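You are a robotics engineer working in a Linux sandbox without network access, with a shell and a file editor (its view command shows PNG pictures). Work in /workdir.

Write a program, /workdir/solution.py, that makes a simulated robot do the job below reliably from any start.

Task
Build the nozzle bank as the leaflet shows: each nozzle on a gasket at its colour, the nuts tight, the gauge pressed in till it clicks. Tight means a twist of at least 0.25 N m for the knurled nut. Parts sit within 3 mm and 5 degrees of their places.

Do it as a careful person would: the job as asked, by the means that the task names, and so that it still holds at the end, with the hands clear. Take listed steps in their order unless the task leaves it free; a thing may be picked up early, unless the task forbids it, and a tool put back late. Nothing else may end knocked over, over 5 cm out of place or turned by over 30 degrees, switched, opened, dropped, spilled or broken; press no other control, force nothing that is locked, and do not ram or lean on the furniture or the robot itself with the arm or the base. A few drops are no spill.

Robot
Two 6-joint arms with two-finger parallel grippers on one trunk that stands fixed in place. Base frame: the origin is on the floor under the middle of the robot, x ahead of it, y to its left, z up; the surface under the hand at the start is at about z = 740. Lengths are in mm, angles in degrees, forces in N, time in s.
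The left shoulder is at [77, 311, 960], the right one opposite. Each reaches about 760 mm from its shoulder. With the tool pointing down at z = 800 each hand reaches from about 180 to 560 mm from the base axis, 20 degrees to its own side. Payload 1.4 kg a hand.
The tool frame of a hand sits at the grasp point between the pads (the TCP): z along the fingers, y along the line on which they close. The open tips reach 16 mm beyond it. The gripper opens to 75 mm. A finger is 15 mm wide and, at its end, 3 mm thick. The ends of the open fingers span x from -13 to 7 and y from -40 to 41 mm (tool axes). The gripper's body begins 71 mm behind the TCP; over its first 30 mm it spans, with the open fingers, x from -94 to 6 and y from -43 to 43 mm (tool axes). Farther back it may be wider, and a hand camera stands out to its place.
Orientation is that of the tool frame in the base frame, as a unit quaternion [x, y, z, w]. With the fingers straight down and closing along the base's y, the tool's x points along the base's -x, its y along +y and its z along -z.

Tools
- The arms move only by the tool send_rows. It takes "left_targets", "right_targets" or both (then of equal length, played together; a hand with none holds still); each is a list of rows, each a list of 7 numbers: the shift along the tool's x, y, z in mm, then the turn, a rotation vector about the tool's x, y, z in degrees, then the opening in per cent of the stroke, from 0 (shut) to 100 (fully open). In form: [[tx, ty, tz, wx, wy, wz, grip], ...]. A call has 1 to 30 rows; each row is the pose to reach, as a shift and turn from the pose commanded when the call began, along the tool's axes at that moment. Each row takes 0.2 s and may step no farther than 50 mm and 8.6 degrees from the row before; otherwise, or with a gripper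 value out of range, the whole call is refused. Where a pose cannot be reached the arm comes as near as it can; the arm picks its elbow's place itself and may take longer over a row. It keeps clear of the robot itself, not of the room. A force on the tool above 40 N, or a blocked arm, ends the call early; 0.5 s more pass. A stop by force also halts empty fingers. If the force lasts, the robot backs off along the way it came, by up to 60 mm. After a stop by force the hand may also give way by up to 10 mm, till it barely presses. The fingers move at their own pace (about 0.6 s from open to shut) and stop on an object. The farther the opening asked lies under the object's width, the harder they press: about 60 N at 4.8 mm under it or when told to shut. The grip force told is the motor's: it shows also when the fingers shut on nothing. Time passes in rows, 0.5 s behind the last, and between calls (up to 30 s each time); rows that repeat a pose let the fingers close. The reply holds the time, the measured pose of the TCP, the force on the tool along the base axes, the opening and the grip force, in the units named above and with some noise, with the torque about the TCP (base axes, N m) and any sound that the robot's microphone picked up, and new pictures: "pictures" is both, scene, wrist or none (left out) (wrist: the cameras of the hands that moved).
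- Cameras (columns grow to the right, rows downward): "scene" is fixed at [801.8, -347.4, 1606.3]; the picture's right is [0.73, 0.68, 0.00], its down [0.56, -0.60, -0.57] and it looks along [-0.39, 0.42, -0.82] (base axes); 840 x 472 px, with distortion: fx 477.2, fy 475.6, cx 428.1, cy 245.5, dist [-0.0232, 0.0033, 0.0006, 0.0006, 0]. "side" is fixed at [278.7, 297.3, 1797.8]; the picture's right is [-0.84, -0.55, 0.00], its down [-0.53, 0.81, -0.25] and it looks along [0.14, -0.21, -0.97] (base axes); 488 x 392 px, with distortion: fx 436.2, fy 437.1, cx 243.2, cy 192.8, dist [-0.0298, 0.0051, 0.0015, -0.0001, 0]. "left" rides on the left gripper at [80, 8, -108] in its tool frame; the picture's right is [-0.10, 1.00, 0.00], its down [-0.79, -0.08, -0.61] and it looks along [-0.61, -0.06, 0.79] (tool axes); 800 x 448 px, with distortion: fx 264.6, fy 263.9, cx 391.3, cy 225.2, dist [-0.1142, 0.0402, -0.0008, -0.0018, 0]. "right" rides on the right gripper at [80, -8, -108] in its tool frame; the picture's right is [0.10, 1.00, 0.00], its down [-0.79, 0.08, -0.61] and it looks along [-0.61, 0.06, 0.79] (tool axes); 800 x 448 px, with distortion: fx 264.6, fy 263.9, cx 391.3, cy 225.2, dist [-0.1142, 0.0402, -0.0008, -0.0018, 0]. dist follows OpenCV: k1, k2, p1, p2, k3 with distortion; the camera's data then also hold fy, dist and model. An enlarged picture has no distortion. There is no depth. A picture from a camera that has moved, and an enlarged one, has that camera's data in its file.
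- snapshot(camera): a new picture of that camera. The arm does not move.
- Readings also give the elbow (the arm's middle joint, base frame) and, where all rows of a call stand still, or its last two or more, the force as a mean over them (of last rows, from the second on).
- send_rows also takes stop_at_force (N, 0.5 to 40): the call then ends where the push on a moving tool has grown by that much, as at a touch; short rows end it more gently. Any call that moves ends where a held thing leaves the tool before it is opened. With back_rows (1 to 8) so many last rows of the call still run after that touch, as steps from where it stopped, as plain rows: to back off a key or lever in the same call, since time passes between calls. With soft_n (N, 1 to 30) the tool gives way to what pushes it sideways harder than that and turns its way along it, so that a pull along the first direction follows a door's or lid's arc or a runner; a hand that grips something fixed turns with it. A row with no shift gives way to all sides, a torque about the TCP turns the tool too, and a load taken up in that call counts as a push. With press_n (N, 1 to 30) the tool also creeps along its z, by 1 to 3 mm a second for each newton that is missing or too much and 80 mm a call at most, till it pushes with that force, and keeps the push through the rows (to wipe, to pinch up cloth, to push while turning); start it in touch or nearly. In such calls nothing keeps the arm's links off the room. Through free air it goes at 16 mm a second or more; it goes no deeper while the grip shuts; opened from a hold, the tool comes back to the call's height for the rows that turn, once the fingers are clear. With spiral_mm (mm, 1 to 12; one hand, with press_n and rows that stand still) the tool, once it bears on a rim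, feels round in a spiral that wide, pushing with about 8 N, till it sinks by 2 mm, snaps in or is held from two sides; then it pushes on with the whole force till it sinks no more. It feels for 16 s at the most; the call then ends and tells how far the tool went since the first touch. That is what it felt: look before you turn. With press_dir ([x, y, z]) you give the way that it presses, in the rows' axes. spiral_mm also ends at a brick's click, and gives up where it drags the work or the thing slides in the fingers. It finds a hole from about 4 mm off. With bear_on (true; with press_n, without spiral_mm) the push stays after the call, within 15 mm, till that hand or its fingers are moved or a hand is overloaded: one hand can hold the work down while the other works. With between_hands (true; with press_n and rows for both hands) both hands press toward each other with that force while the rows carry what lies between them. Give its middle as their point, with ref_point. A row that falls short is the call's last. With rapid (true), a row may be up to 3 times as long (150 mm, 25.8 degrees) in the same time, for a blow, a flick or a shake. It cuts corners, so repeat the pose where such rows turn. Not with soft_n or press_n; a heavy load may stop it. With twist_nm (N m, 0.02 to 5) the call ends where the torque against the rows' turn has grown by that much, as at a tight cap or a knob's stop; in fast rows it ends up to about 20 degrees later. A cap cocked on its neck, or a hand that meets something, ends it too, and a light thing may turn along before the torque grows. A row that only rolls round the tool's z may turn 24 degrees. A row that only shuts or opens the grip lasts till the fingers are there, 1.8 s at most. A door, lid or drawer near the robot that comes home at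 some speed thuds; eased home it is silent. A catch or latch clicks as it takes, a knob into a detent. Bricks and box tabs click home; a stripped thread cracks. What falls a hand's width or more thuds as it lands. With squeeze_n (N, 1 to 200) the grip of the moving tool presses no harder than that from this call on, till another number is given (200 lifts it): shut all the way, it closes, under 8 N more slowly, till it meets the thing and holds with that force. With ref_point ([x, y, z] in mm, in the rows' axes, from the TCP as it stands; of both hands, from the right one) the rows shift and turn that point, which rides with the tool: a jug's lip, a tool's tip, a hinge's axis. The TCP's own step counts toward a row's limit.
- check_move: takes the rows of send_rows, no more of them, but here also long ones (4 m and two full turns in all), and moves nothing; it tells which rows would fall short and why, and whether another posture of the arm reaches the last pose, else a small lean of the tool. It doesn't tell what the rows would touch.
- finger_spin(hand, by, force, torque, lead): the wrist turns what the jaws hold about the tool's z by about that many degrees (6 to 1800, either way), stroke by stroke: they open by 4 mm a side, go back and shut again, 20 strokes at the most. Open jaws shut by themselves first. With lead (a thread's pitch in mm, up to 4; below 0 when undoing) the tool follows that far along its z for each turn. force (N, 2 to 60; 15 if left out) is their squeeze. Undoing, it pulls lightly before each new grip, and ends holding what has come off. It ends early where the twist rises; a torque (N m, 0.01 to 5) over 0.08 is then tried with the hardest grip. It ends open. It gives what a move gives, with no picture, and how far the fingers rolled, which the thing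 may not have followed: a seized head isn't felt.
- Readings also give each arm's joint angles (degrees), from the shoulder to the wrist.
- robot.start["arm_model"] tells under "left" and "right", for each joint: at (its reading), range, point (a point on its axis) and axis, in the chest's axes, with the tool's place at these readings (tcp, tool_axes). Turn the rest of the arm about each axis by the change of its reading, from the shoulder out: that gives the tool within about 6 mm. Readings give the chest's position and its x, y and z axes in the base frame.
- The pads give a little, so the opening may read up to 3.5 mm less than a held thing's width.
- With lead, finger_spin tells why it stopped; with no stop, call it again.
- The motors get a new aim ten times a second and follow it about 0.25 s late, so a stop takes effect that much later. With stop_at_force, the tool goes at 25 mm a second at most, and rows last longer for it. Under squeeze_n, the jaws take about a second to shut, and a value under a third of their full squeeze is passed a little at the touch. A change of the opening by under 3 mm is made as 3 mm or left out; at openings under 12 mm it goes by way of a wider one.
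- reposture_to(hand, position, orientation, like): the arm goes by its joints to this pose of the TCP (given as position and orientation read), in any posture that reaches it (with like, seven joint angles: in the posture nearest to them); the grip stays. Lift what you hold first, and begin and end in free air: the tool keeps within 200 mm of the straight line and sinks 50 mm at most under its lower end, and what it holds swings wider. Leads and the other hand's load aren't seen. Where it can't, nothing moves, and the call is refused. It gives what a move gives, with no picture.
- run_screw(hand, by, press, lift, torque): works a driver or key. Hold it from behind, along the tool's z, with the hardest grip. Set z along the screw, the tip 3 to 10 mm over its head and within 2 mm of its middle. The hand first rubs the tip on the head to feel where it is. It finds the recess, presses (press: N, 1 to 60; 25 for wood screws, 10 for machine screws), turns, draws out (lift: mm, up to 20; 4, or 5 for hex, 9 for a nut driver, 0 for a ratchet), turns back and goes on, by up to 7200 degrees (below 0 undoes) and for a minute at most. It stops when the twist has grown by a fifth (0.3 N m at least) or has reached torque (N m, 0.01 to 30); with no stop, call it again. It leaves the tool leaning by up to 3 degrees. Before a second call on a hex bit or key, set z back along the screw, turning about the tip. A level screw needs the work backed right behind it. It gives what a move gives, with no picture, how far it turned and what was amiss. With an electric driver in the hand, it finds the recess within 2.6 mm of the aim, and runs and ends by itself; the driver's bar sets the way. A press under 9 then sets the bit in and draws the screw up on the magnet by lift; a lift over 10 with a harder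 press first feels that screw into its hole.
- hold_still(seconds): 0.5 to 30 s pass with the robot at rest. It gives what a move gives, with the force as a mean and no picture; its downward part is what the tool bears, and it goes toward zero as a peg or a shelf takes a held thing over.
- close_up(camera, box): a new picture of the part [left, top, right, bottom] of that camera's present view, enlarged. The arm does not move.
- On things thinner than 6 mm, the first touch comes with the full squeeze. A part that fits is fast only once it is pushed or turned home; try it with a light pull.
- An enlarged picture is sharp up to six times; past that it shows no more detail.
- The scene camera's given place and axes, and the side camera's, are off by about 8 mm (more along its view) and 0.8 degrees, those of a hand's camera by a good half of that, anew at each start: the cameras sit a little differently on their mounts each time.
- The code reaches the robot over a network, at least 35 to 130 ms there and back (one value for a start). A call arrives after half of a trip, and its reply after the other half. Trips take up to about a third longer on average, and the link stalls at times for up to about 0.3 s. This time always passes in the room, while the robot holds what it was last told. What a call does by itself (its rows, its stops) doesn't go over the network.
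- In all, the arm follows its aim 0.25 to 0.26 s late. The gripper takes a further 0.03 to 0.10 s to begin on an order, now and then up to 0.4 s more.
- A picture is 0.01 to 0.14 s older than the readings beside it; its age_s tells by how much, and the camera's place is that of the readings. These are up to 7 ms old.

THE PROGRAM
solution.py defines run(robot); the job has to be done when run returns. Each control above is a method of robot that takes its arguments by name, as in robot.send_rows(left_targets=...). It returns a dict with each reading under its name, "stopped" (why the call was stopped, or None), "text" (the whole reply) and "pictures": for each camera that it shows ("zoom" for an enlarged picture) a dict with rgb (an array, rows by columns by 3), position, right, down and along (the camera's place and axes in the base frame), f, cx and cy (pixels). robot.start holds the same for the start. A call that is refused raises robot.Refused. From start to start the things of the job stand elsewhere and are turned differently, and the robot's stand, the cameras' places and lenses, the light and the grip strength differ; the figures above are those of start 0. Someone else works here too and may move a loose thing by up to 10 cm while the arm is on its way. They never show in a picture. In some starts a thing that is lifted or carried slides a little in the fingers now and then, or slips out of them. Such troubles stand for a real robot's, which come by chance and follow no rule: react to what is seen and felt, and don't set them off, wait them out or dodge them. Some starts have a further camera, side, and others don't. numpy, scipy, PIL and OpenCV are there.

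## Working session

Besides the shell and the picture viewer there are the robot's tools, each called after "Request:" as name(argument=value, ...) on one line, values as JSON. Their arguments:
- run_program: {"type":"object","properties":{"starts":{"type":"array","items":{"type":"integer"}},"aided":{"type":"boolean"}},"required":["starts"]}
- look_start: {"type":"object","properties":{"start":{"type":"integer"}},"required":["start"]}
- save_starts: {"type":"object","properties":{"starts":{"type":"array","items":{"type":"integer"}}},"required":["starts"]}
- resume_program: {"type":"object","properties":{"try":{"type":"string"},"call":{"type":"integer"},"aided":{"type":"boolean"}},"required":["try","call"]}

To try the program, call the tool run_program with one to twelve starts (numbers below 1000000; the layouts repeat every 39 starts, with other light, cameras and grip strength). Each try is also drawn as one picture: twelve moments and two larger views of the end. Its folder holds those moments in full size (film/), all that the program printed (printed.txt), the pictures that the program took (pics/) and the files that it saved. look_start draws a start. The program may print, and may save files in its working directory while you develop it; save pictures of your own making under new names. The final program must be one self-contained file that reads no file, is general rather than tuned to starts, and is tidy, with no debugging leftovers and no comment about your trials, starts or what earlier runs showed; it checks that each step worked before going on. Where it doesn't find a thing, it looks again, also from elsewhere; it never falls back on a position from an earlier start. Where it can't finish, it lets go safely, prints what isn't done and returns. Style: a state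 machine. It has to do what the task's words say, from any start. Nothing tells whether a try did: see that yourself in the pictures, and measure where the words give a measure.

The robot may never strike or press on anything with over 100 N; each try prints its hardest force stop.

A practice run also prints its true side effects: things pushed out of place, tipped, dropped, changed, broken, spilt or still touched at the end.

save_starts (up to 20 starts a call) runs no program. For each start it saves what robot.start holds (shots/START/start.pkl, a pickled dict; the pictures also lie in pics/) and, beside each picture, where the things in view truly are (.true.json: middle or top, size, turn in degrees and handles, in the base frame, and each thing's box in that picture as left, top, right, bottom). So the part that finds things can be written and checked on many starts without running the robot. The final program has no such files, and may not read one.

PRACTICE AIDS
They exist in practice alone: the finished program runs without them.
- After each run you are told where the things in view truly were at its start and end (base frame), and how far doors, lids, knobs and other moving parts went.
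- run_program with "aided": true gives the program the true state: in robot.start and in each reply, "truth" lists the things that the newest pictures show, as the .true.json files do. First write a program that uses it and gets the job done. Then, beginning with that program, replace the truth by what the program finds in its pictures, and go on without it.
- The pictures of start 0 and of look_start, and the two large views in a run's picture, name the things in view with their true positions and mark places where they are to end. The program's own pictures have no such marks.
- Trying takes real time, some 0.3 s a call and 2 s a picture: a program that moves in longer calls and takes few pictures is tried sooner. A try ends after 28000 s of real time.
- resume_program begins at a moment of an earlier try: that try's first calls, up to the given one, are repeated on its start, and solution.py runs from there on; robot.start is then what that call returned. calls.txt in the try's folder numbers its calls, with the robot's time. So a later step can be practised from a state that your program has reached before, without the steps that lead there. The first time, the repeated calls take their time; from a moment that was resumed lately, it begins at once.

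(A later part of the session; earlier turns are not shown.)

```bash
cd /workdir; ls; wc -l src/*.py; cat runs/015_start0/notes.txt | head -100
```

```text
build.py
cal.py
col0.py
dev0.py
dev_job.py
dev_rec.py
devlib.py
dv.py
fitdev.py
geo0.py
geo1.py
geo2.py
kin.py
lay.py
mont.py
pics
runs
shots
sol.py
solution.py
src
start0
t1.py
t2.py
t3.py
t4.py
t5.py
t6.py
t7.py
t8.py
t9.py
t_board.py
t_fing.py
t_fr.py
t_fr2.py
t_fr3.py
t_kin.py
t_sb.py
v
x1.py
x2.py
  140 src/a_base.py
  219 src/b_shapes.py
  296 src/c_vision.py
  285 src/d_arm.py
  142 src/e_world.py
  110 src/f_search.py
  206 src/g_plan.py
  286 src/h_skills.py
  124 src/i_job.py
 1808 total
0   fit board 0.94 0.94 [ 1.1 -1.7 -3.  -0.2  0.2  0.4]
0 SURVEY 
38   fit beam 0.74 0.63 [ 1.9 -1.   0.5  0.  -0.   0.4]
38   fit block 0.68 1.00 [18.4 -2.   1.6  0.3  0.7  0.3]
38   missing [] [9, 9]
38 FETCH_BLOCK 
41   fit block 0.77 1.00 [ 1.5  1.2 -0.7 -0.1 -0.2  0.1]
44   settle [0.6 0.5 0.9]
45   round left block 23 [-2.1 -0.3  2. ]
46   shut 31.5 59.3
48   fit block 0.81 1.00 [ 0.   0.1 -0.  -0.1 -0.5  0.2]
48 !! hang [-1.8  0.7  3.2  0.4 -0.4 -0. ] [-1.5  1.1  3.2  0.4  0.2  0.1]
51   fit block 0.22 0.99 [-10.6  -1.8   5.6  -0.2  -9.6  -6.1]
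51 !! Setback: the block does not sit in the fingers as it should
51 RECOVER 
54 SURVEY 
91   fit beam 0.78 0.64 [ 1.8 -1.2  0.2  0.  -0.   0.4]
91   fit block 0.68 1.00 [ 1.6 -3.6 -0.2 -0.1 -0.7  0.7]
91   missing ['gauge'] [9, 9]
91 PICK gasket
94   fit gasket 0.68 1.00 [-0.   0.4  1.2 -0.2 -2.2  0. ]
98   settle [ 0.4 -0.3  1.2]
99   round left gasket 0 [-1.9  0.4  0.5]
100   shut 28.5 8.6
101 FIT gasket
104   fit gasket 0.69 1.00 [-1.8  0.3 -0.2 -4.2 -1.4 -0.2]
104   fit block 0.75 0.96 [ 0.3  0.1  0.3 -0.   0.1 -0.1]
107   settle [-0.6 -0.3 -1.4]
110   insert yellow 4.8 [-0.3  0.6  6.8]
114   fit gasket 0.67 1.00 [ -0.2   0.1  -0.4  -0.4 -14.2  -0. ]
114   fit block 0.75 0.94 [-0.1  0.2  0.2 -0.   0.1 -0. ]
116   settle [0.5 0.5 0.1]
119   insert yellow 6.1 [1.3 0.3 8.1]
123   fit gasket 0.65 1.00 [ 0.2 -0.1 -0.2  0.8  1.   0.2]
123   fit block 0.70 0.91 [-0.6  0.1  0.9  0.   0.3 -0. ]
127   settle [-0.1  0.7  0. ]
130   insert yellow 5.6 [0.8 0.5 7.5]
131 !! Setback: the gasket does not go on
131 RECOVER gasket
134 SURVEY 
171   fit beam 0.80 0.63 [ 2.1 -1.2  0.6  0.  -0.   0.4]
171   fit block 0.67 0.96 [ 1.4 -3.6  0.2 -0.2 -0.7  0.6]
171   missing ['gauge'] [9, 9]
171 !! Setback: there is no way to take the gasket
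```

```bash
cd /workdir; cat src/a_base.py src/b_shapes.py
```

```text
"""Builds the nozzle bank: gaskets, nozzles, nuts and gauge on the manifold block.

Lengths are in mm, angles in degrees, forces in N and torques in N m. The world frame is
the robot's base frame, pinned to the board by the hand cameras.
"""
from collections import Counter, namedtuple
from functools import cached_property, lru_cache
from itertools import product

import cv2
import numpy as np
from scipy.optimize import least_squares
from scipy.spatial.transform import Rotation

X, Y, Z = np.eye(3)
TABLE_Z, BOARD_Z = 740.0, 748.0
TABLE_FRONT = -405.0   # the table's near edge, from the middle of the board


class Setback(Exception):
    """A step did not work out; the state machine looks again and tries anew."""


# ---------------------------------------------------------------------------- geometry

def norm(v):
    return np.linalg.norm(v, axis=-1)


def unit(v):
    v = np.asarray(v, float)
    return v / (norm(v)[..., None] + 1e-12)


def apply(matrix, v):
    return (matrix @ np.asarray(v, float)[..., None])[..., 0]


def transposed(matrix):
    return np.swapaxes(matrix, -1, -2)


def turn(vector):
    """Rotation matrix (or a stack of them) of a rotation vector in degrees."""
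    vector = np.radians(vector)
    return Rotation.from_rotvec(vector.reshape(-1, 3)).as_matrix().reshape(vector.shape + (3,))


def turn_vector(matrix):
    vector = Rotation.from_matrix(matrix.reshape(-1, 3, 3)).as_rotvec()
    return np.degrees(vector).reshape(matrix.shape[:-1])


def about(axis, degrees):
    return turn(np.multiply.outer(degrees, axis))


def angle(a, b):
    return np.degrees(np.arccos(np.clip((unit(a) * unit(b)).sum(-1), -1, 1)))


def wrap(degrees):
    return (degrees + 180) % 360 - 180


def azimuth(v):
    return np.degrees(np.arctan2(v[..., 1], v[..., 0]))


def heading(degrees):
    return about(Z, degrees)[..., 0]


def swing(a, b):
    """The shortest rotation that takes direction a to direction b."""
    axis = np.cross(a, b)
    return turn(unit(axis if norm(axis) > 1e-9 else np.cross(a, X + 0.3 * Y)) * angle(a, b))


def grid(*axes):
    """All combinations of the given values, one column per axis."""
    return np.stack(np.meshgrid(*axes, indexing="ij"), -1).reshape(-1, len(axes)).astype(float)


class Pose:
    """A rigid placement, or a stack of them: origin p and axes R."""

    def __init__(self, p=(0, 0, 0), R=np.eye(3)):
        p, R = np.asarray(p, float), np.asarray(R, float)
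        stack = np.broadcast_shapes(p.shape[:-1], R.shape[:-2])
        self.p, self.R = np.broadcast_to(p, stack + (3,)), np.broadcast_to(R, stack + (3, 3))

    def __matmul__(self, other):
        return Pose(self.p + apply(self.R, other.p), self.R @ other.R)

    def __call__(self, points):
        origin = self.p if self.p.ndim == 1 else self.p[:, None]
        return np.asarray(points, float) @ transposed(self.R) + origin

    def __getitem__(self, index):
        return Pose(self.p[index], self.R[index])

    def __len__(self):
        return len(self.p)

    def inverse(self):
        return Pose(-apply(transposed(self.R), self.p), transposed(self.R))

    def shifted(self, shift):
        return Pose(self.p + shift, self.R)

    def moved(self, step, pivot=None):
        """Turned by step[3:] about the pivot (else its origin) and shifted by step[:3]."""
        pivot, rotation = self.p if pivot is None else pivot, turn(step[..., 3:])
        return Pose(pivot + apply(rotation, self.p - pivot) + step[..., :3], rotation @ self.R)

    def minus(self, other):
        """The step that takes the other pose to this one."""
        return np.concatenate([self.p - other.p, turn_vector(self.R @ transposed(other.R))], -1)

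    @property
    def axis(self):
        return self.R[..., 2]

    @property
    def yaw(self):
        return azimuth(self.R[..., 0])

    @property
    def tilt(self):
        return angle(self.axis, Z)


def level(x, y, z, yaw=0.0):
    return Pose([x, y, z], about(Z, yaw))


def tool_axes(yaw, tilt=0.0):
    """Fingers down with the hand camera facing along yaw; tilt leans the fingertips that way."""
    return about(Z, yaw) @ about(-Y, tilt) @ np.diag([-1.0, 1.0, -1.0])


# ---------------------------------------------------------------------------- shapes

def ring(z, radius, x=0.0, y=0.0):
    """Points and tangents of a level circle."""
    outward = heading(np.linspace(0, 360, max(16, int(2.5 * radius)), endpoint=False))
    return outward * radius + [x, y, z], np.cross(Z, outward)


def line(a, b, spacing=3.0):
    """Points and tangents of a straight edge."""
    a, b = np.array(a, float), np.array(b, float)
    count = max(2, int(norm(b - a) / spacing))
    shares = (np.arange(count)[:, None] + 0.7) / (count + 0.4)
    return a + shares * (b - a), np.tile(unit(b - a), (count, 1))


def polygon(corners, spacing=3.0):
    return [line(a, b, spacing) for a, b in zip(corners, corners[1:] + corners[:1])]


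def rings(*circles):
    return np.vstack([ring(*circle)[0] for circle in circles])


class Shape:
    """What a thing looks like and the room it takes, in its own frame.

    Cylinders are (x, y, radius, bottom, top), boxes are (low corner, high corner), patches
    give surface points by colour, and rests are the tilts at which it can lie on a table.
    """

    def __init__(self, edges=(), cylinders=(), boxes=(), patches=None, middle=(0, 0, 0), rests=(0,)):
        self.fixed_edges, self.rests = list(edges), rests
        self.cylinders = np.array(cylinders, float).reshape(-1, 5)
        self.boxes = np.array(boxes, float).reshape(-1, 2, 3)
        self.patches = patches or {}
        self.middle = np.array(middle, float)

    def edges(self, eye):
        """Points and tangents of the edges that show from the eye."""
        found = self.fixed_edges + self.silhouettes(eye)
        points, tangents = (np.vstack(column) for column in zip(*found))
        shown = ~self.hides(points, eye)
        return points[shown], tangents[shown]

    def silhouettes(self, eye):
        found = []
        for x, y, radius, bottom, top in self.cylinders:
            sight = eye[:2] - [x, y]
            if norm(sight) > 1.2 * radius and top - bottom > 6:
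                spread = np.degrees(np.arccos(radius / norm(sight)))
                for side in radius * heading(azimuth(sight) + np.array([-spread, spread])):
                    found.append(line(side + [x, y, bottom], side + [x, y, top], 2.5))
        return found

    def hides(self, points, eye, skin=0.3):
        """Which points this shape covers from the eye."""
        sight = eye - points
        sight = np.where(abs(sight) < 1e-6, 1e-6, sight)
        hidden = np.zeros(len(points), bool)
        for x, y, radius, bottom, top in self.cylinders:
            span = np.sort((np.array([[bottom + skin], [top - skin]]) - points[:, 2]) / sight[:, 2], 0)
            near, far = np.clip(span, 0, 1)
            start, way = points[:, :2] - [x, y], sight[:, :2]
            share = np.clip(-(start * way).sum(1) / (way * way).sum(1), near, far)
            hidden |= (far > near) & (norm(start + share[:, None] * way) < radius - skin)
        for low, high in self.boxes:
            a, b = (low + skin - points) / sight, (high - skin - points) / sight
            hidden |= np.minimum(a, b).max(1).clip(0) < np.maximum(a, b).min(1).clip(None, 1)
        return hidden

    def distance(self, points):
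        """How far the points are from the shape; below zero inside it."""
        overhangs = [abs(points - (low + high) / 2) - (high - low) / 2 for low, high in self.boxes]
        for x, y, radius, bottom, top in self.cylinders:
            height = abs(points[..., 2] - (bottom + top) / 2) - (top - bottom) / 2
            overhangs.append(np.stack([norm(points[..., :2] - [x, y]) - radius, height], -1))
        return np.min([norm(o.clip(0)) + o.max(-1).clip(None, 0) for o in overhangs], 0)

    def outward(self, points):
        """The directions of the surface at these points."""
        return np.stack([self.distance(points + d) - self.distance(points - d) for d in np.eye(3)], -1)

    @cached_property
    def hull(self):
        """Points spread over the outside."""
        points = [rings((bottom, r, x, y), ((bottom + top) / 2, r, x, y), (top, r, x, y))[::2]
                  for x, y, r, bottom, top in self.cylinders]
        for low, high in self.boxes:
            counts = np.ceil((high - low) / 18).astype(int) + 1
            lattice = grid(*map(np.linspace, low, high, counts))
            points.append(lattice[((lattice == low) | (lattice == high)).any(1)])
        return np.vstack(points)

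    @cached_property
    def reach(self):
        """Radius about the middle that holds the whole shape."""
        return norm(self.hull - self.middle).max()


class BoardShape(Shape):
    """The board with its four gasket posts and the gauge holder; its top is at z = 0."""

    HALF = np.array([150.0, 360.0, 0.0])
    POSTS = [(-118, 168, 9), (-118, 106, 9), (-118, -53, 9), (-118, -115, 9)]
    HOLDER = (-115, -180, 6)

    def __init__(self, edges=()):
        stands = [(x, y, 11, 0, z) for x, y, z in self.POSTS] + [(*self.HOLDER[:2], 13, 0, 20)]
        super().__init__(edges, stands, [(-self.HALF - 8 * Z, self.HALF)])

    def silhouettes(self, eye):
        found = []
        for across, along in ((X, Y), (-X, Y), (Y, X), (-Y, X)):
            out, run = across * (self.HALF - 0.2), along * self.HALF
            foot = out - Z * (7.8 if eye @ across > out @ across else 0.2)
            found.append(line(foot - run, foot + run, 6))
        return found


# The block's frame lies on the middle of its underside; x points to the inlet.
PORT_X = {"yellow": -82.1, "blue": -12.1, "green": 57.9, "red": 127.9}
PORT_Y, SOCKET_X = 4.4, -139.3
BOSS_TOP, SPIGOT_TOP, SOCKET_TOP = 50.0, 60.0, 52.0


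def block_shape():
    edges = polygon([(-162, -31.6, 35.6), (162, -31.6, 35.6), (162, 31.6, 35.6), (-162, 31.6, 35.6)], 8)
    edges += [ring(SOCKET_TOP, 8.6, SOCKET_X, PORT_Y), ring(SOCKET_TOP, 5.8, SOCKET_X, PORT_Y),
              ring(36, 8.9, SOCKET_X, PORT_Y)]
    cylinders = [(SOCKET_X, PORT_Y, 8.9, 36, SOCKET_TOP)]
    patches = {"yellow": rings((44, 8.9, SOCKET_X, PORT_Y))}
    for colour, x in PORT_X.items():
        edges += polygon([(x - 20, -29.6, 36), (x + 20, -29.6, 36), (x + 20, -18.7, 36), (x - 20, -18.7, 36)])
        edges += polygon([(x - 20, -32, 11), (x + 20, -32, 11), (x + 20, -32, 29), (x - 20, -32, 29)])
        edges += [ring(36, 16.1, x, PORT_Y), ring(BOSS_TOP, 15, x, PORT_Y), ring(BOSS_TOP, 6.4, x, PORT_Y),
                  ring(SPIGOT_TOP, 3.9, x, PORT_Y)]
        cylinders += [(x, PORT_Y, 16.2, 36, BOSS_TOP - 0.8), (x, PORT_Y, 6.4, 49, SPIGOT_TOP - 0.8)]
        label = grid(x + np.array([-17, -13, 13, 17]), [-27, -24, -21], [36])
        patches[colour] = np.vstack([label, patches.get(colour, label[:0])])
    boxes = [((-162.5, -32, 0), (162.5, 32, 36)), ((162, -11, 7), (184, 11, 29))]
    return Shape(edges, cylinders, boxes, patches, (0, 0, 30))


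def nozzle_shape(colour):
    circles = [(0, 14.5), (4, 14.3), (18, 10.1), (40, 10.1), (42, 8.7), (42, 6.3), (0, 7)]
    band = {colour: rings((21, 10.1), (29, 10.1), (37, 10.1))}
    return Shape([ring(*c) for c in circles], [(0, 0, 14.4, 0, 4), (0, 0, 10, 4, 41)], [], band, 21 * Z, (0, 97))


BOARD = BoardShape()
STOCKED_BOARD = BoardShape([ring(z + 4, 14.5, x, y) for x, y, z in BoardShape.POSTS])
BEAM = Shape([line((162, -420, z), (162, 420, z), 8) for z in (795, 858)], [], [((-40, -430, 795), (162, 430, 858))],
             middle=(162, 0, 826))
LEAFLET = Shape(boxes=[((0, -330, 0), (200, 330, 300))])
BLOCK = block_shape()
NOZZLES = {colour: nozzle_shape(colour) for colour in PORT_X}
GASKET = Shape([ring(0, 14.5), ring(4, 14.5), ring(4, 7.1), ring(0, 7.1)], [(0, 0, 14.5, 0, 4)], [],
               {"pale": rings((4, 11), (0, 11))}, 2 * Z)
NUT = Shape([ring(0, 20.3), ring(21, 19.8), ring(21, 10.5), ring(0, 16.5)], [(0, 0, 20.3, 0, 20.6)], [],
            {"yellow": rings((6, 20.4), (15, 20.4), (21, 15), (0, 18.5))}, 10.5 * Z, (0, 90, 180))
GAUGE = Shape([ring(0, 4), ring(20.7, 20), ring(35.4, 20.4), ring(38, 20.3), ring(38, 18.8)],
              [(0, 0, 4, 0, 20.7), (0, 0, 20.1, 20.7, 37.8)], [],
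              {"pale": rings((38, 9), (38, 15)), "dark": rings((28, 20.2), (20.7, 14)),
               "yellow": rings((8, 4.1))[::2]}, 25 * Z, (0, 51, 90, 180))

# A finger by its sections: place along the tool's z, thickness, and the pad's far edge in x.
FINGER_FRONT, FINGER_TIP = 7.0, 16.0
FINGER = np.array([(16, 2.65, -3.6), (13, 3.3, -6.4), (8, 4.1, -11.1), (0, 5.5, -17.8), (-6, 6.5, -21.2),
                   (-12, 7.75, -24.9), (-20, 11.1, -30.1), (-30, 15.2, -36.3), (-40, 19.3, -43),
                   (-50, 23.4, -62), (-60, 25.5, -94)])


class HandShape(Shape):
    """The gripper at an opening, in the tool frame."""

    def __init__(self, opening):
        self.half = opening / 2
        span = max(self.half + 26, 50)
        edges, boxes = [], [((-94, -span, -101), (FINGER_FRONT, span, -58))]
        for side in (-1, 1):
            pad = side * self.half
            edges.append(line((FINGER_FRONT - 1, pad, FINGER_TIP), (FINGER[0, 2], pad, FINGER_TIP)))
            for (z0, thick0, far0), (z1, thick1, far1) in zip(FINGER, FINGER[1:]):
                outer0, outer1 = pad + side * thick0, pad + side * thick1
                if z1 > -55:
                    edges.append(line((FINGER_FRONT, outer0, z0), (FINGER_FRONT, outer1, z1), 2))
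                if z1 > -45 and opening > 25:
                    edges.append(line((far0, pad, z0), (far1, pad, z1), 2))
                boxes.append(((far1, min(pad, outer1), z1), (FINGER_FRONT, max(pad, outer1), z0)))
        super().__init__(edges, [], boxes)

    def edges(self, eye):
        return tuple(np.vstack(column) for column in zip(*self.fixed_edges))

    @cached_property
    def fingers(self):
        points = []
        for z in (16, 13, 9, 4, -2, -10, -20, -32, -45):
            thick, far = (np.interp(-z, -FINGER[:, 0], FINGER[:, k]) for k in (1, 2))
            xs = np.linspace(far, FINGER_FRONT, 3 + int(-far / 14))
            points.append(grid(xs, np.outer([-1, 1], [self.half, self.half + thick]).ravel(), [z]))
        return np.vstack(points)

    @cached_property
    def body(self):
        """Points of the rails, the wrist and the camera."""
        span = self.boxes[0, 1, 1]
        return np.vstack([grid(np.linspace(-94, 7, 5), np.linspace(-span, span, 5), [-60]),
                          grid([-94, -44, 7], [-span, 0, span], [-101]),
                          rings((-150, 42, -44), (-205, 42, -44))[::13],
                          grid([60, 78, 96], [-26, 0, 26], [-126, -90]), grid([35], [-15, 15], [-115])])


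@lru_cache(maxsize=200)
def hand_shape(opening):
    return HandShape(opening)
```

```bash
cd /workdir; cat src/c_vision.py
```

```text
# ---------------------------------------------------------------------------- vision

DIRECTIONS = 8
COLOURS = ("yellow", "red", "green", "blue", "pale", "dark")


def ramp(values, low, high):
    return np.clip((values - low) / (high - low), 0, 1)


def sample(image, pixels):
    pixels = pixels.astype(np.float32)
    return cv2.remap(image, pixels[..., 0], pixels[..., 1], cv2.INTER_LINEAR, borderMode=cv2.BORDER_REPLICATE)


class Image:
    """Pixels, with the maps of edges and colours that are drawn from them."""

    def __init__(self, rgb):
        self.rgb = np.ascontiguousarray(rgb)
        self.size = np.array(rgb.shape[1::-1])
        self.spread_maps = {}

    @cached_property
    def lab(self):
        lab = cv2.cvtColor(self.rgb.astype(np.float32) / 255, cv2.COLOR_RGB2Lab)
        return cv2.GaussianBlur(lab, (0, 0), 0.7)

    @cached_property
    def chroma(self):
        """Logarithms of red and of blue against green, which shadows leave alone."""
        logs = np.log(cv2.GaussianBlur(self.rgb.astype(np.float32), (0, 0), 0.7) + 10)
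        return logs[..., 0] - logs[..., 1], logs[..., 2] - logs[..., 1]

    @cached_property
    def colours(self):
        (red, blue), light = self.chroma, self.lab[..., 0]
        bluish = np.maximum(ramp(red, -0.5, -0.7), ramp(red, -0.12, -0.22) * ramp(light, 48, 58))
        return {"yellow": ramp(blue, -0.15, -0.35) * ramp(red, -0.2, -0.08) * ramp(red + 0.25 * blue, 0.35, 0.2),
                "red": ramp(red + 0.25 * blue, 0.2, 0.4),
                "green": ramp(red, -0.17, -0.3) * ramp(blue, -0.14, -0.25),
                "blue": bluish * ramp(blue, 0, 0.08),
                "pale": ramp(light, 35, 55) * ramp(np.hypot(red, blue), 0.25, 0.12),
                "dark": ramp(light, 28, 16)}

    @cached_property
    def maps(self):
        """One map per edge direction, then one per colour, all from 0 to 1."""
        gx, gy = (cv2.Sobel(self.lab, -1, dx, 1 - dx) / 8 for dx in (1, 0))
        xx, xy, yy = (gx * gx).sum(2), (gx * gy).sum(2), (gy * gy).sum(2)
        normals = heading(np.arange(DIRECTIONS) * 180 / DIRECTIONS).astype(np.float32)
        slopes = np.sqrt(abs(np.array([xx * c * c + 2 * xy * c * s + yy * s * s for c, s, _ in normals])))
        edges = np.minimum(slopes / 4, 1) * (slopes >= 0.9 * slopes.max(0))
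        return np.concatenate([edges, [self.colours[c] for c in COLOURS]]).astype(np.float32)

    def spread(self, width):
        """The maps, smeared over so many pixels."""
        if width not in self.spread_maps:
            kernel = np.ones((width | 1, width | 1), np.uint8)
            self.spread_maps[width] = np.array([
                cv2.GaussianBlur(cv2.dilate(m, kernel) if k < DIRECTIONS else m, (0, 0), 0.3 + width / 2)
                for k, m in enumerate(self.maps)])
        return self.spread_maps[width]


class View:
    """An image with its lens, the camera's pose, and the things that stand in its way."""

    def __init__(self, image, focal, centre, distortion, camera, covers=()):
        self.image, self.focal, self.centre, self.distortion = image, focal, centre, distortion
        self.camera, self.covers = camera, list(covers)

    @classmethod
    def of(cls, picture, camera=None, covers=()):
        if camera is None:
            axes = np.array([picture["right"], picture["down"], picture["along"]]).T
            camera = Pose(picture["position"], turn(turn_vector(axes)))
        focal = np.array([picture["f"], picture.get("fy", picture["f"])])
        centre = np.array([picture["cx"], picture["cy"]])
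        return cls(Image(picture["rgb"]), focal, centre, picture.get("dist"), camera, covers)

    def within(self, frame):
        """The same view, told in another frame."""
        back = frame.inverse()
        covers = [(shape, back @ pose) for shape, pose in self.covers]
        return View(self.image, self.focal, self.centre, self.distortion, back @ self.camera, covers)

    def project(self, points):
        local = (points - self.camera.p) @ self.camera.R
        flat = local[..., :2] / np.maximum(local[..., 2:], 1)
        if self.distortion is not None:
            k1, k2, p1, p2 = self.distortion[:4]
            a, b = flat[..., 0], flat[..., 1]
            r2 = a * a + b * b
            radial = 1 + r2 * (k1 + k2 * r2) + 2 * (p1 * b + p2 * a)
            flat = np.stack([a * radial + p2 * r2, b * radial + p1 * r2], -1)
        return flat * self.focal + self.centre

    def scale(self, point):
        """Pixels per mm at a point."""
        return self.focal[0] / norm(point - self.camera.p)

    def shows(self, points, covers=()):
        pixels = self.project(points)
        shown = ((pixels > 3) & (pixels < self.image.size - 4)).all(-1)
        shown &= angle(points - self.camera.p, self.camera.axis) < 63
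        for shape, pose in [*self.covers, *covers]:
            back = pose.inverse()
            shown[shown] = ~shape.hides(back(points[shown]), back(self.camera.p))
        return shown

    def plan(self, xs, ys, z):
        """The picture laid flat on a level plane, with the mask of what it shows."""
        points = grid(xs, ys, [z])
        pixels = self.project(points).reshape(len(xs), len(ys), 2)
        return Image(sample(self.image.rgb, pixels)), self.shows(points).reshape(len(xs), len(ys))

    def crop(self, point, radius, finest=3.0):
        """A small view without distortion that looks straight at a point."""
        scale = min(self.scale(point) * 1.3, finest)
        half, focal = int(radius * scale) + 6, scale * norm(point - self.camera.p)
        camera = Pose(self.camera.p, swing(self.camera.axis, point - self.camera.p) @ self.camera.R)
        steps = np.arange(-half, half + 1)
        rays = camera(grid(steps, steps, [focal])[:, [1, 0, 2]] / scale).reshape(len(steps), len(steps), 3)
        blur = max(0.4 * self.scale(point) / scale, 0.1)
        rgb = sample(cv2.GaussianBlur(self.image.rgb, (0, 0), blur), self.project(rays))
        return Crop(self, Image(rgb), np.array([focal, focal]), np.array([half, half]), camera)


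class Crop(View):
    def __init__(self, whole, image, focal, centre, camera):
        super().__init__(image, focal, centre, None, camera)
        self.whole = whole

    def shows(self, points, covers=()):
        return super().shows(points) & self.whole.shows(points, covers)


class Fit:
    """A pose found in pictures; score is the share of the shape that they bear out."""

    def __init__(self, pose, score=0.0, shown=0.0, information=None):
        self.pose, self.score, self.shown, self.information = pose, score, shown, information


class Sight:
    """A shape as one view shows it."""

    def __init__(self, view, shape, covers=()):
        self.view, self.shape, self.covers = view, shape, covers

    def outline(self, pose):
        """Edge points that show, their normals in the picture, and their share of all."""
        points, tangents = self.shape.edges(pose.inverse()(self.view.camera.p))
        points, tangents = pose(points), tangents @ pose.R.T
        shown = self.view.shows(points, self.covers)
        points, tangents = points[shown], tangents[shown]
        along = unit(self.view.project(points + 0.01 * tangents) - self.view.project(points))
        return points, along[:, ::-1] * [1, -1], shown.mean()

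    def patches(self, pose):
        """Coloured points that show, and the maps they belong to."""
        eye, points, layers = pose.inverse()(self.view.camera.p), [np.zeros((0, 3))], []
        for colour, patch in self.shape.patches.items():
            facing = angle(self.shape.outward(patch), eye - patch) < 70
            patch = pose(patch[facing & ~self.shape.hides(patch, eye)])
            points.append(patch[self.view.shows(patch, self.covers)])
            layers += [DIRECTIONS + COLOURS.index(colour)] * len(points[-1])
        return np.vstack(points), np.array(layers, int)

    def features(self, pose):
        """Points of edges and patches, their maps and their weights."""
        points, normals, _ = self.outline(pose)
        layers = np.round(azimuth(normals) * DIRECTIONS / 180).astype(int) % DIRECTIONS
        kinds = [(p[::1 + len(p) // 150], k[::1 + len(p) // 150], weight)
                 for p, k, weight in ((points, layers, 0.65), (*self.patches(pose), 0.35))]
        weights = [np.full(len(p), weight / max(len(p), 12)) for p, _, weight in kinds]
        return np.vstack([k[0] for k in kinds]), np.concatenate([k[1] for k in kinds]), np.concatenate(weights)

    def read(self, maps, points, layers):
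        pixels = np.clip(self.view.project(points).round(), 0, self.view.image.size - 1).astype(int)
        return maps[layers, pixels[..., 1], pixels[..., 0]]

    def colours(self, pose):
        return self.read(self.view.image.maps, *self.patches(pose))

    def nearest_edges(self, pixels, normals, window):
        """Along each normal: the offset of the likeliest edge, and its strength."""
        offsets = np.arange(-window - 1, window + 1.01, 0.5)
        rays = pixels[:, None] + offsets[:, None] * normals[:, None]
        along = (normals[:, ::-1] * [1, -1])[:, None]
        profile = sum(sample(self.view.image.lab, rays + k * along) for k in (-1, 0, 1)) / 3
        slope = norm(profile[:, 2:] - profile[:, :-2])
        before, here, after, offsets = slope[:, :-2], slope[:, 1:-1], slope[:, 2:], offsets[2:-2]
        merit = np.sqrt(here) * np.exp(-0.5 * (offsets / (0.6 * window)) ** 2) * (here >= before) * (here > after)
        pick = np.arange(len(pixels)), merit.argmax(1)
        bend = np.minimum(before[pick] - 2 * here[pick] + after[pick], -1e-6)
        fine = np.clip(0.5 * (before[pick] - after[pick]) / bend, -0.5, 0.5)
        return offsets[pick[1]] + 0.5 * fine, here[pick] * (merit[pick] > 0)

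    def equations(self, pose, pivot, window):
        """Per edge point: how a step moves it across its edge, how far off it is, and its weight."""
        points, normals, shown = self.outline(pose)
        if len(points) < 8:
            return np.zeros((0, 6)), np.zeros(0), np.zeros(0), shown
        pixels = self.view.project(points)
        offsets, strength = self.nearest_edges(pixels, normals, window)
        nudged = Pose().moved(np.eye(6) * 0.01, pivot)(points)
        slopes = ((self.view.project(nudged) - pixels) * normals).sum(2).T / 0.01
        return slopes, offsets, ramp(strength, 0.7, 4), shown


class Matcher:
    """Lays a shape over its sights. Spreads are six deviations: shifts, then turns about the pivot."""

    def __init__(self, sights, pivot=None):
        self.sights, self.fixed_pivot = sights, pivot
        self.random = np.random.default_rng(0)

    def pivot(self, pose):
        return pose(self.sights[0].shape.middle) if self.fixed_pivot is None else self.fixed_pivot

    def search(self, guesses, spread, tries, keep):
        """The most likely poses about the guesses, by random search from coarse to fine."""
        runs = [(0, guess, [s.features(guess) for s in self.sights], np.zeros((1, 6))) for guess in guesses]
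        runs = [run for run in runs if len(run[2][0][0]) > 10]
        if not runs:
            return []
        points, view = runs[0][2][0][0], self.sights[0].view
        trial = Pose().moved(self.random.normal(size=(30, 6)) * spread, self.pivot(runs[0][1]))
        scatter = np.median(norm(view.project(trial(points)) - view.project(points)))
        widths = [w for w in (11, 7, 4, 2) if w < scatter / 2.2] + [1]
        for stage, width in enumerate(widths):
            share = 1.0 if stage == 0 else min(0.6, 1.2 * widths[stage - 1] / scatter)
            scored = []
            for _, guess, features, best in runs:
                steps = best[self.random.integers(len(best), size=tries)]
                steps = np.vstack([best, steps + self.random.normal(size=(tries, 6)) * spread * share])
                moves = Pose().moved(steps, self.pivot(guess))
                scores = np.mean([sight.read(sight.view.image.spread(width), moves(points), layers) @ weights
                                  for sight, (points, layers, weights) in zip(self.sights, features)], 0)
                scores -= 0.004 * ((steps / np.maximum(spread, 1e-3)) ** 2).sum(1)
                scored.append((scores.max(), guess, features, steps[np.argsort(-scores)[:10]]))
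            runs = sorted(scored, key=lambda run: -run[0])[:keep if stage else 2 * keep]
        return [(guess.moved(best[0], self.pivot(guess)), guess) for _, guess, _, best in runs[:keep]]

    def refine(self, pose, prior, spread, windows=(4, 3, 2, 2)):
        """Pulls the pose onto the edges, held to the prior within the spread."""
        hold = np.diag(1 / np.maximum(spread, 1e-3) ** 2)
        for window in windows:
            pivot = self.pivot(pose)
            *columns, shown = zip(*(sight.equations(pose, pivot, window) for sight in self.sights))
            slopes, offsets, weights = map(np.concatenate, columns)
            if not len(offsets):
                return Fit(pose)
            drift = np.r_[pivot - (prior @ pose.inverse())(pivot), pose.minus(prior)[3:]]
            step, trust = np.zeros(6), 6 * min(1, 50 * len(self.sights) / len(offsets))
            for _ in range(5):
                robust = weights / (1 + ((offsets - slopes @ step) / (0.25 * window)) ** 2)
                information = trust * (slopes.T * robust) @ slopes
                step = np.linalg.solve(information + hold, trust * slopes.T @ (robust * offsets) - hold @ drift)
            pose = pose.moved(step, pivot)
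        score = (weights * np.exp(-0.5 * ((offsets - slopes @ step) / 0.8) ** 2)).sum() / (len(offsets) + 12)
        colours = np.concatenate([sight.colours(pose) for sight in self.sights])
        if len(colours) > 3:
            score *= 0.3 + 0.7 * ramp(colours.mean(), 0, 0.6)
        return Fit(pose, score, max(shown), information)

    def find(self, guesses, spread, tries=400, keep=2):
        spread = np.array(spread, float)
        fits = [self.refine(pose, guess, spread) for pose, guess in self.search(guesses, spread, tries, keep)]
        return best_of(fits, guesses[0])


def best_of(fits, otherwise=None):
    return max(fits, key=lambda fit: fit.score, default=Fit(otherwise))


def find_board(view):
    """The board's pose from a fixed camera: a blue rectangle on the pale table."""
    cell, xs, ys = 4, np.arange(100, 1050, 4), np.arange(-700, 750, 4)
    image, shown = view.plan(xs, ys, BOARD_Z)
    (red, blue), light = image.chroma, image.lab[..., 0]
    evidence = ramp(blue - red, 0.2, 0.35) * (blue > 0.05) - (blue - red < 0.15) * ramp(light, 30, 45) * (red < 0)
    evidence, half = (evidence * shown).astype(np.float32), 105
    cells, best = grid(*[np.arange(-half, half + 1) * cell] * 2, [0]), (-np.inf, None)
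    for yaw in range(-24, 25, 2):
        outside = (abs(cells @ about(Z, yaw)) - BoardShape.HALF).max(1).reshape(2 * half + 1, -1)
        pattern = np.where(outside <= 0, 1, -1.0 * (outside < 40)).astype(np.float32)
        match = cv2.filter2D(evidence, -1, pattern, borderType=cv2.BORDER_CONSTANT)
        i, j = np.unravel_index(match.argmax(), match.shape)
        if match[i, j] > best[0]:
            best = match[i, j], level(xs[i], ys[j], BOARD_Z, yaw)
    return Matcher([Sight(view, STOCKED_BOARD)]).find([best[1]], [8, 8, 4, 0.4, 0.4, 1.2], 1500, 1)
```

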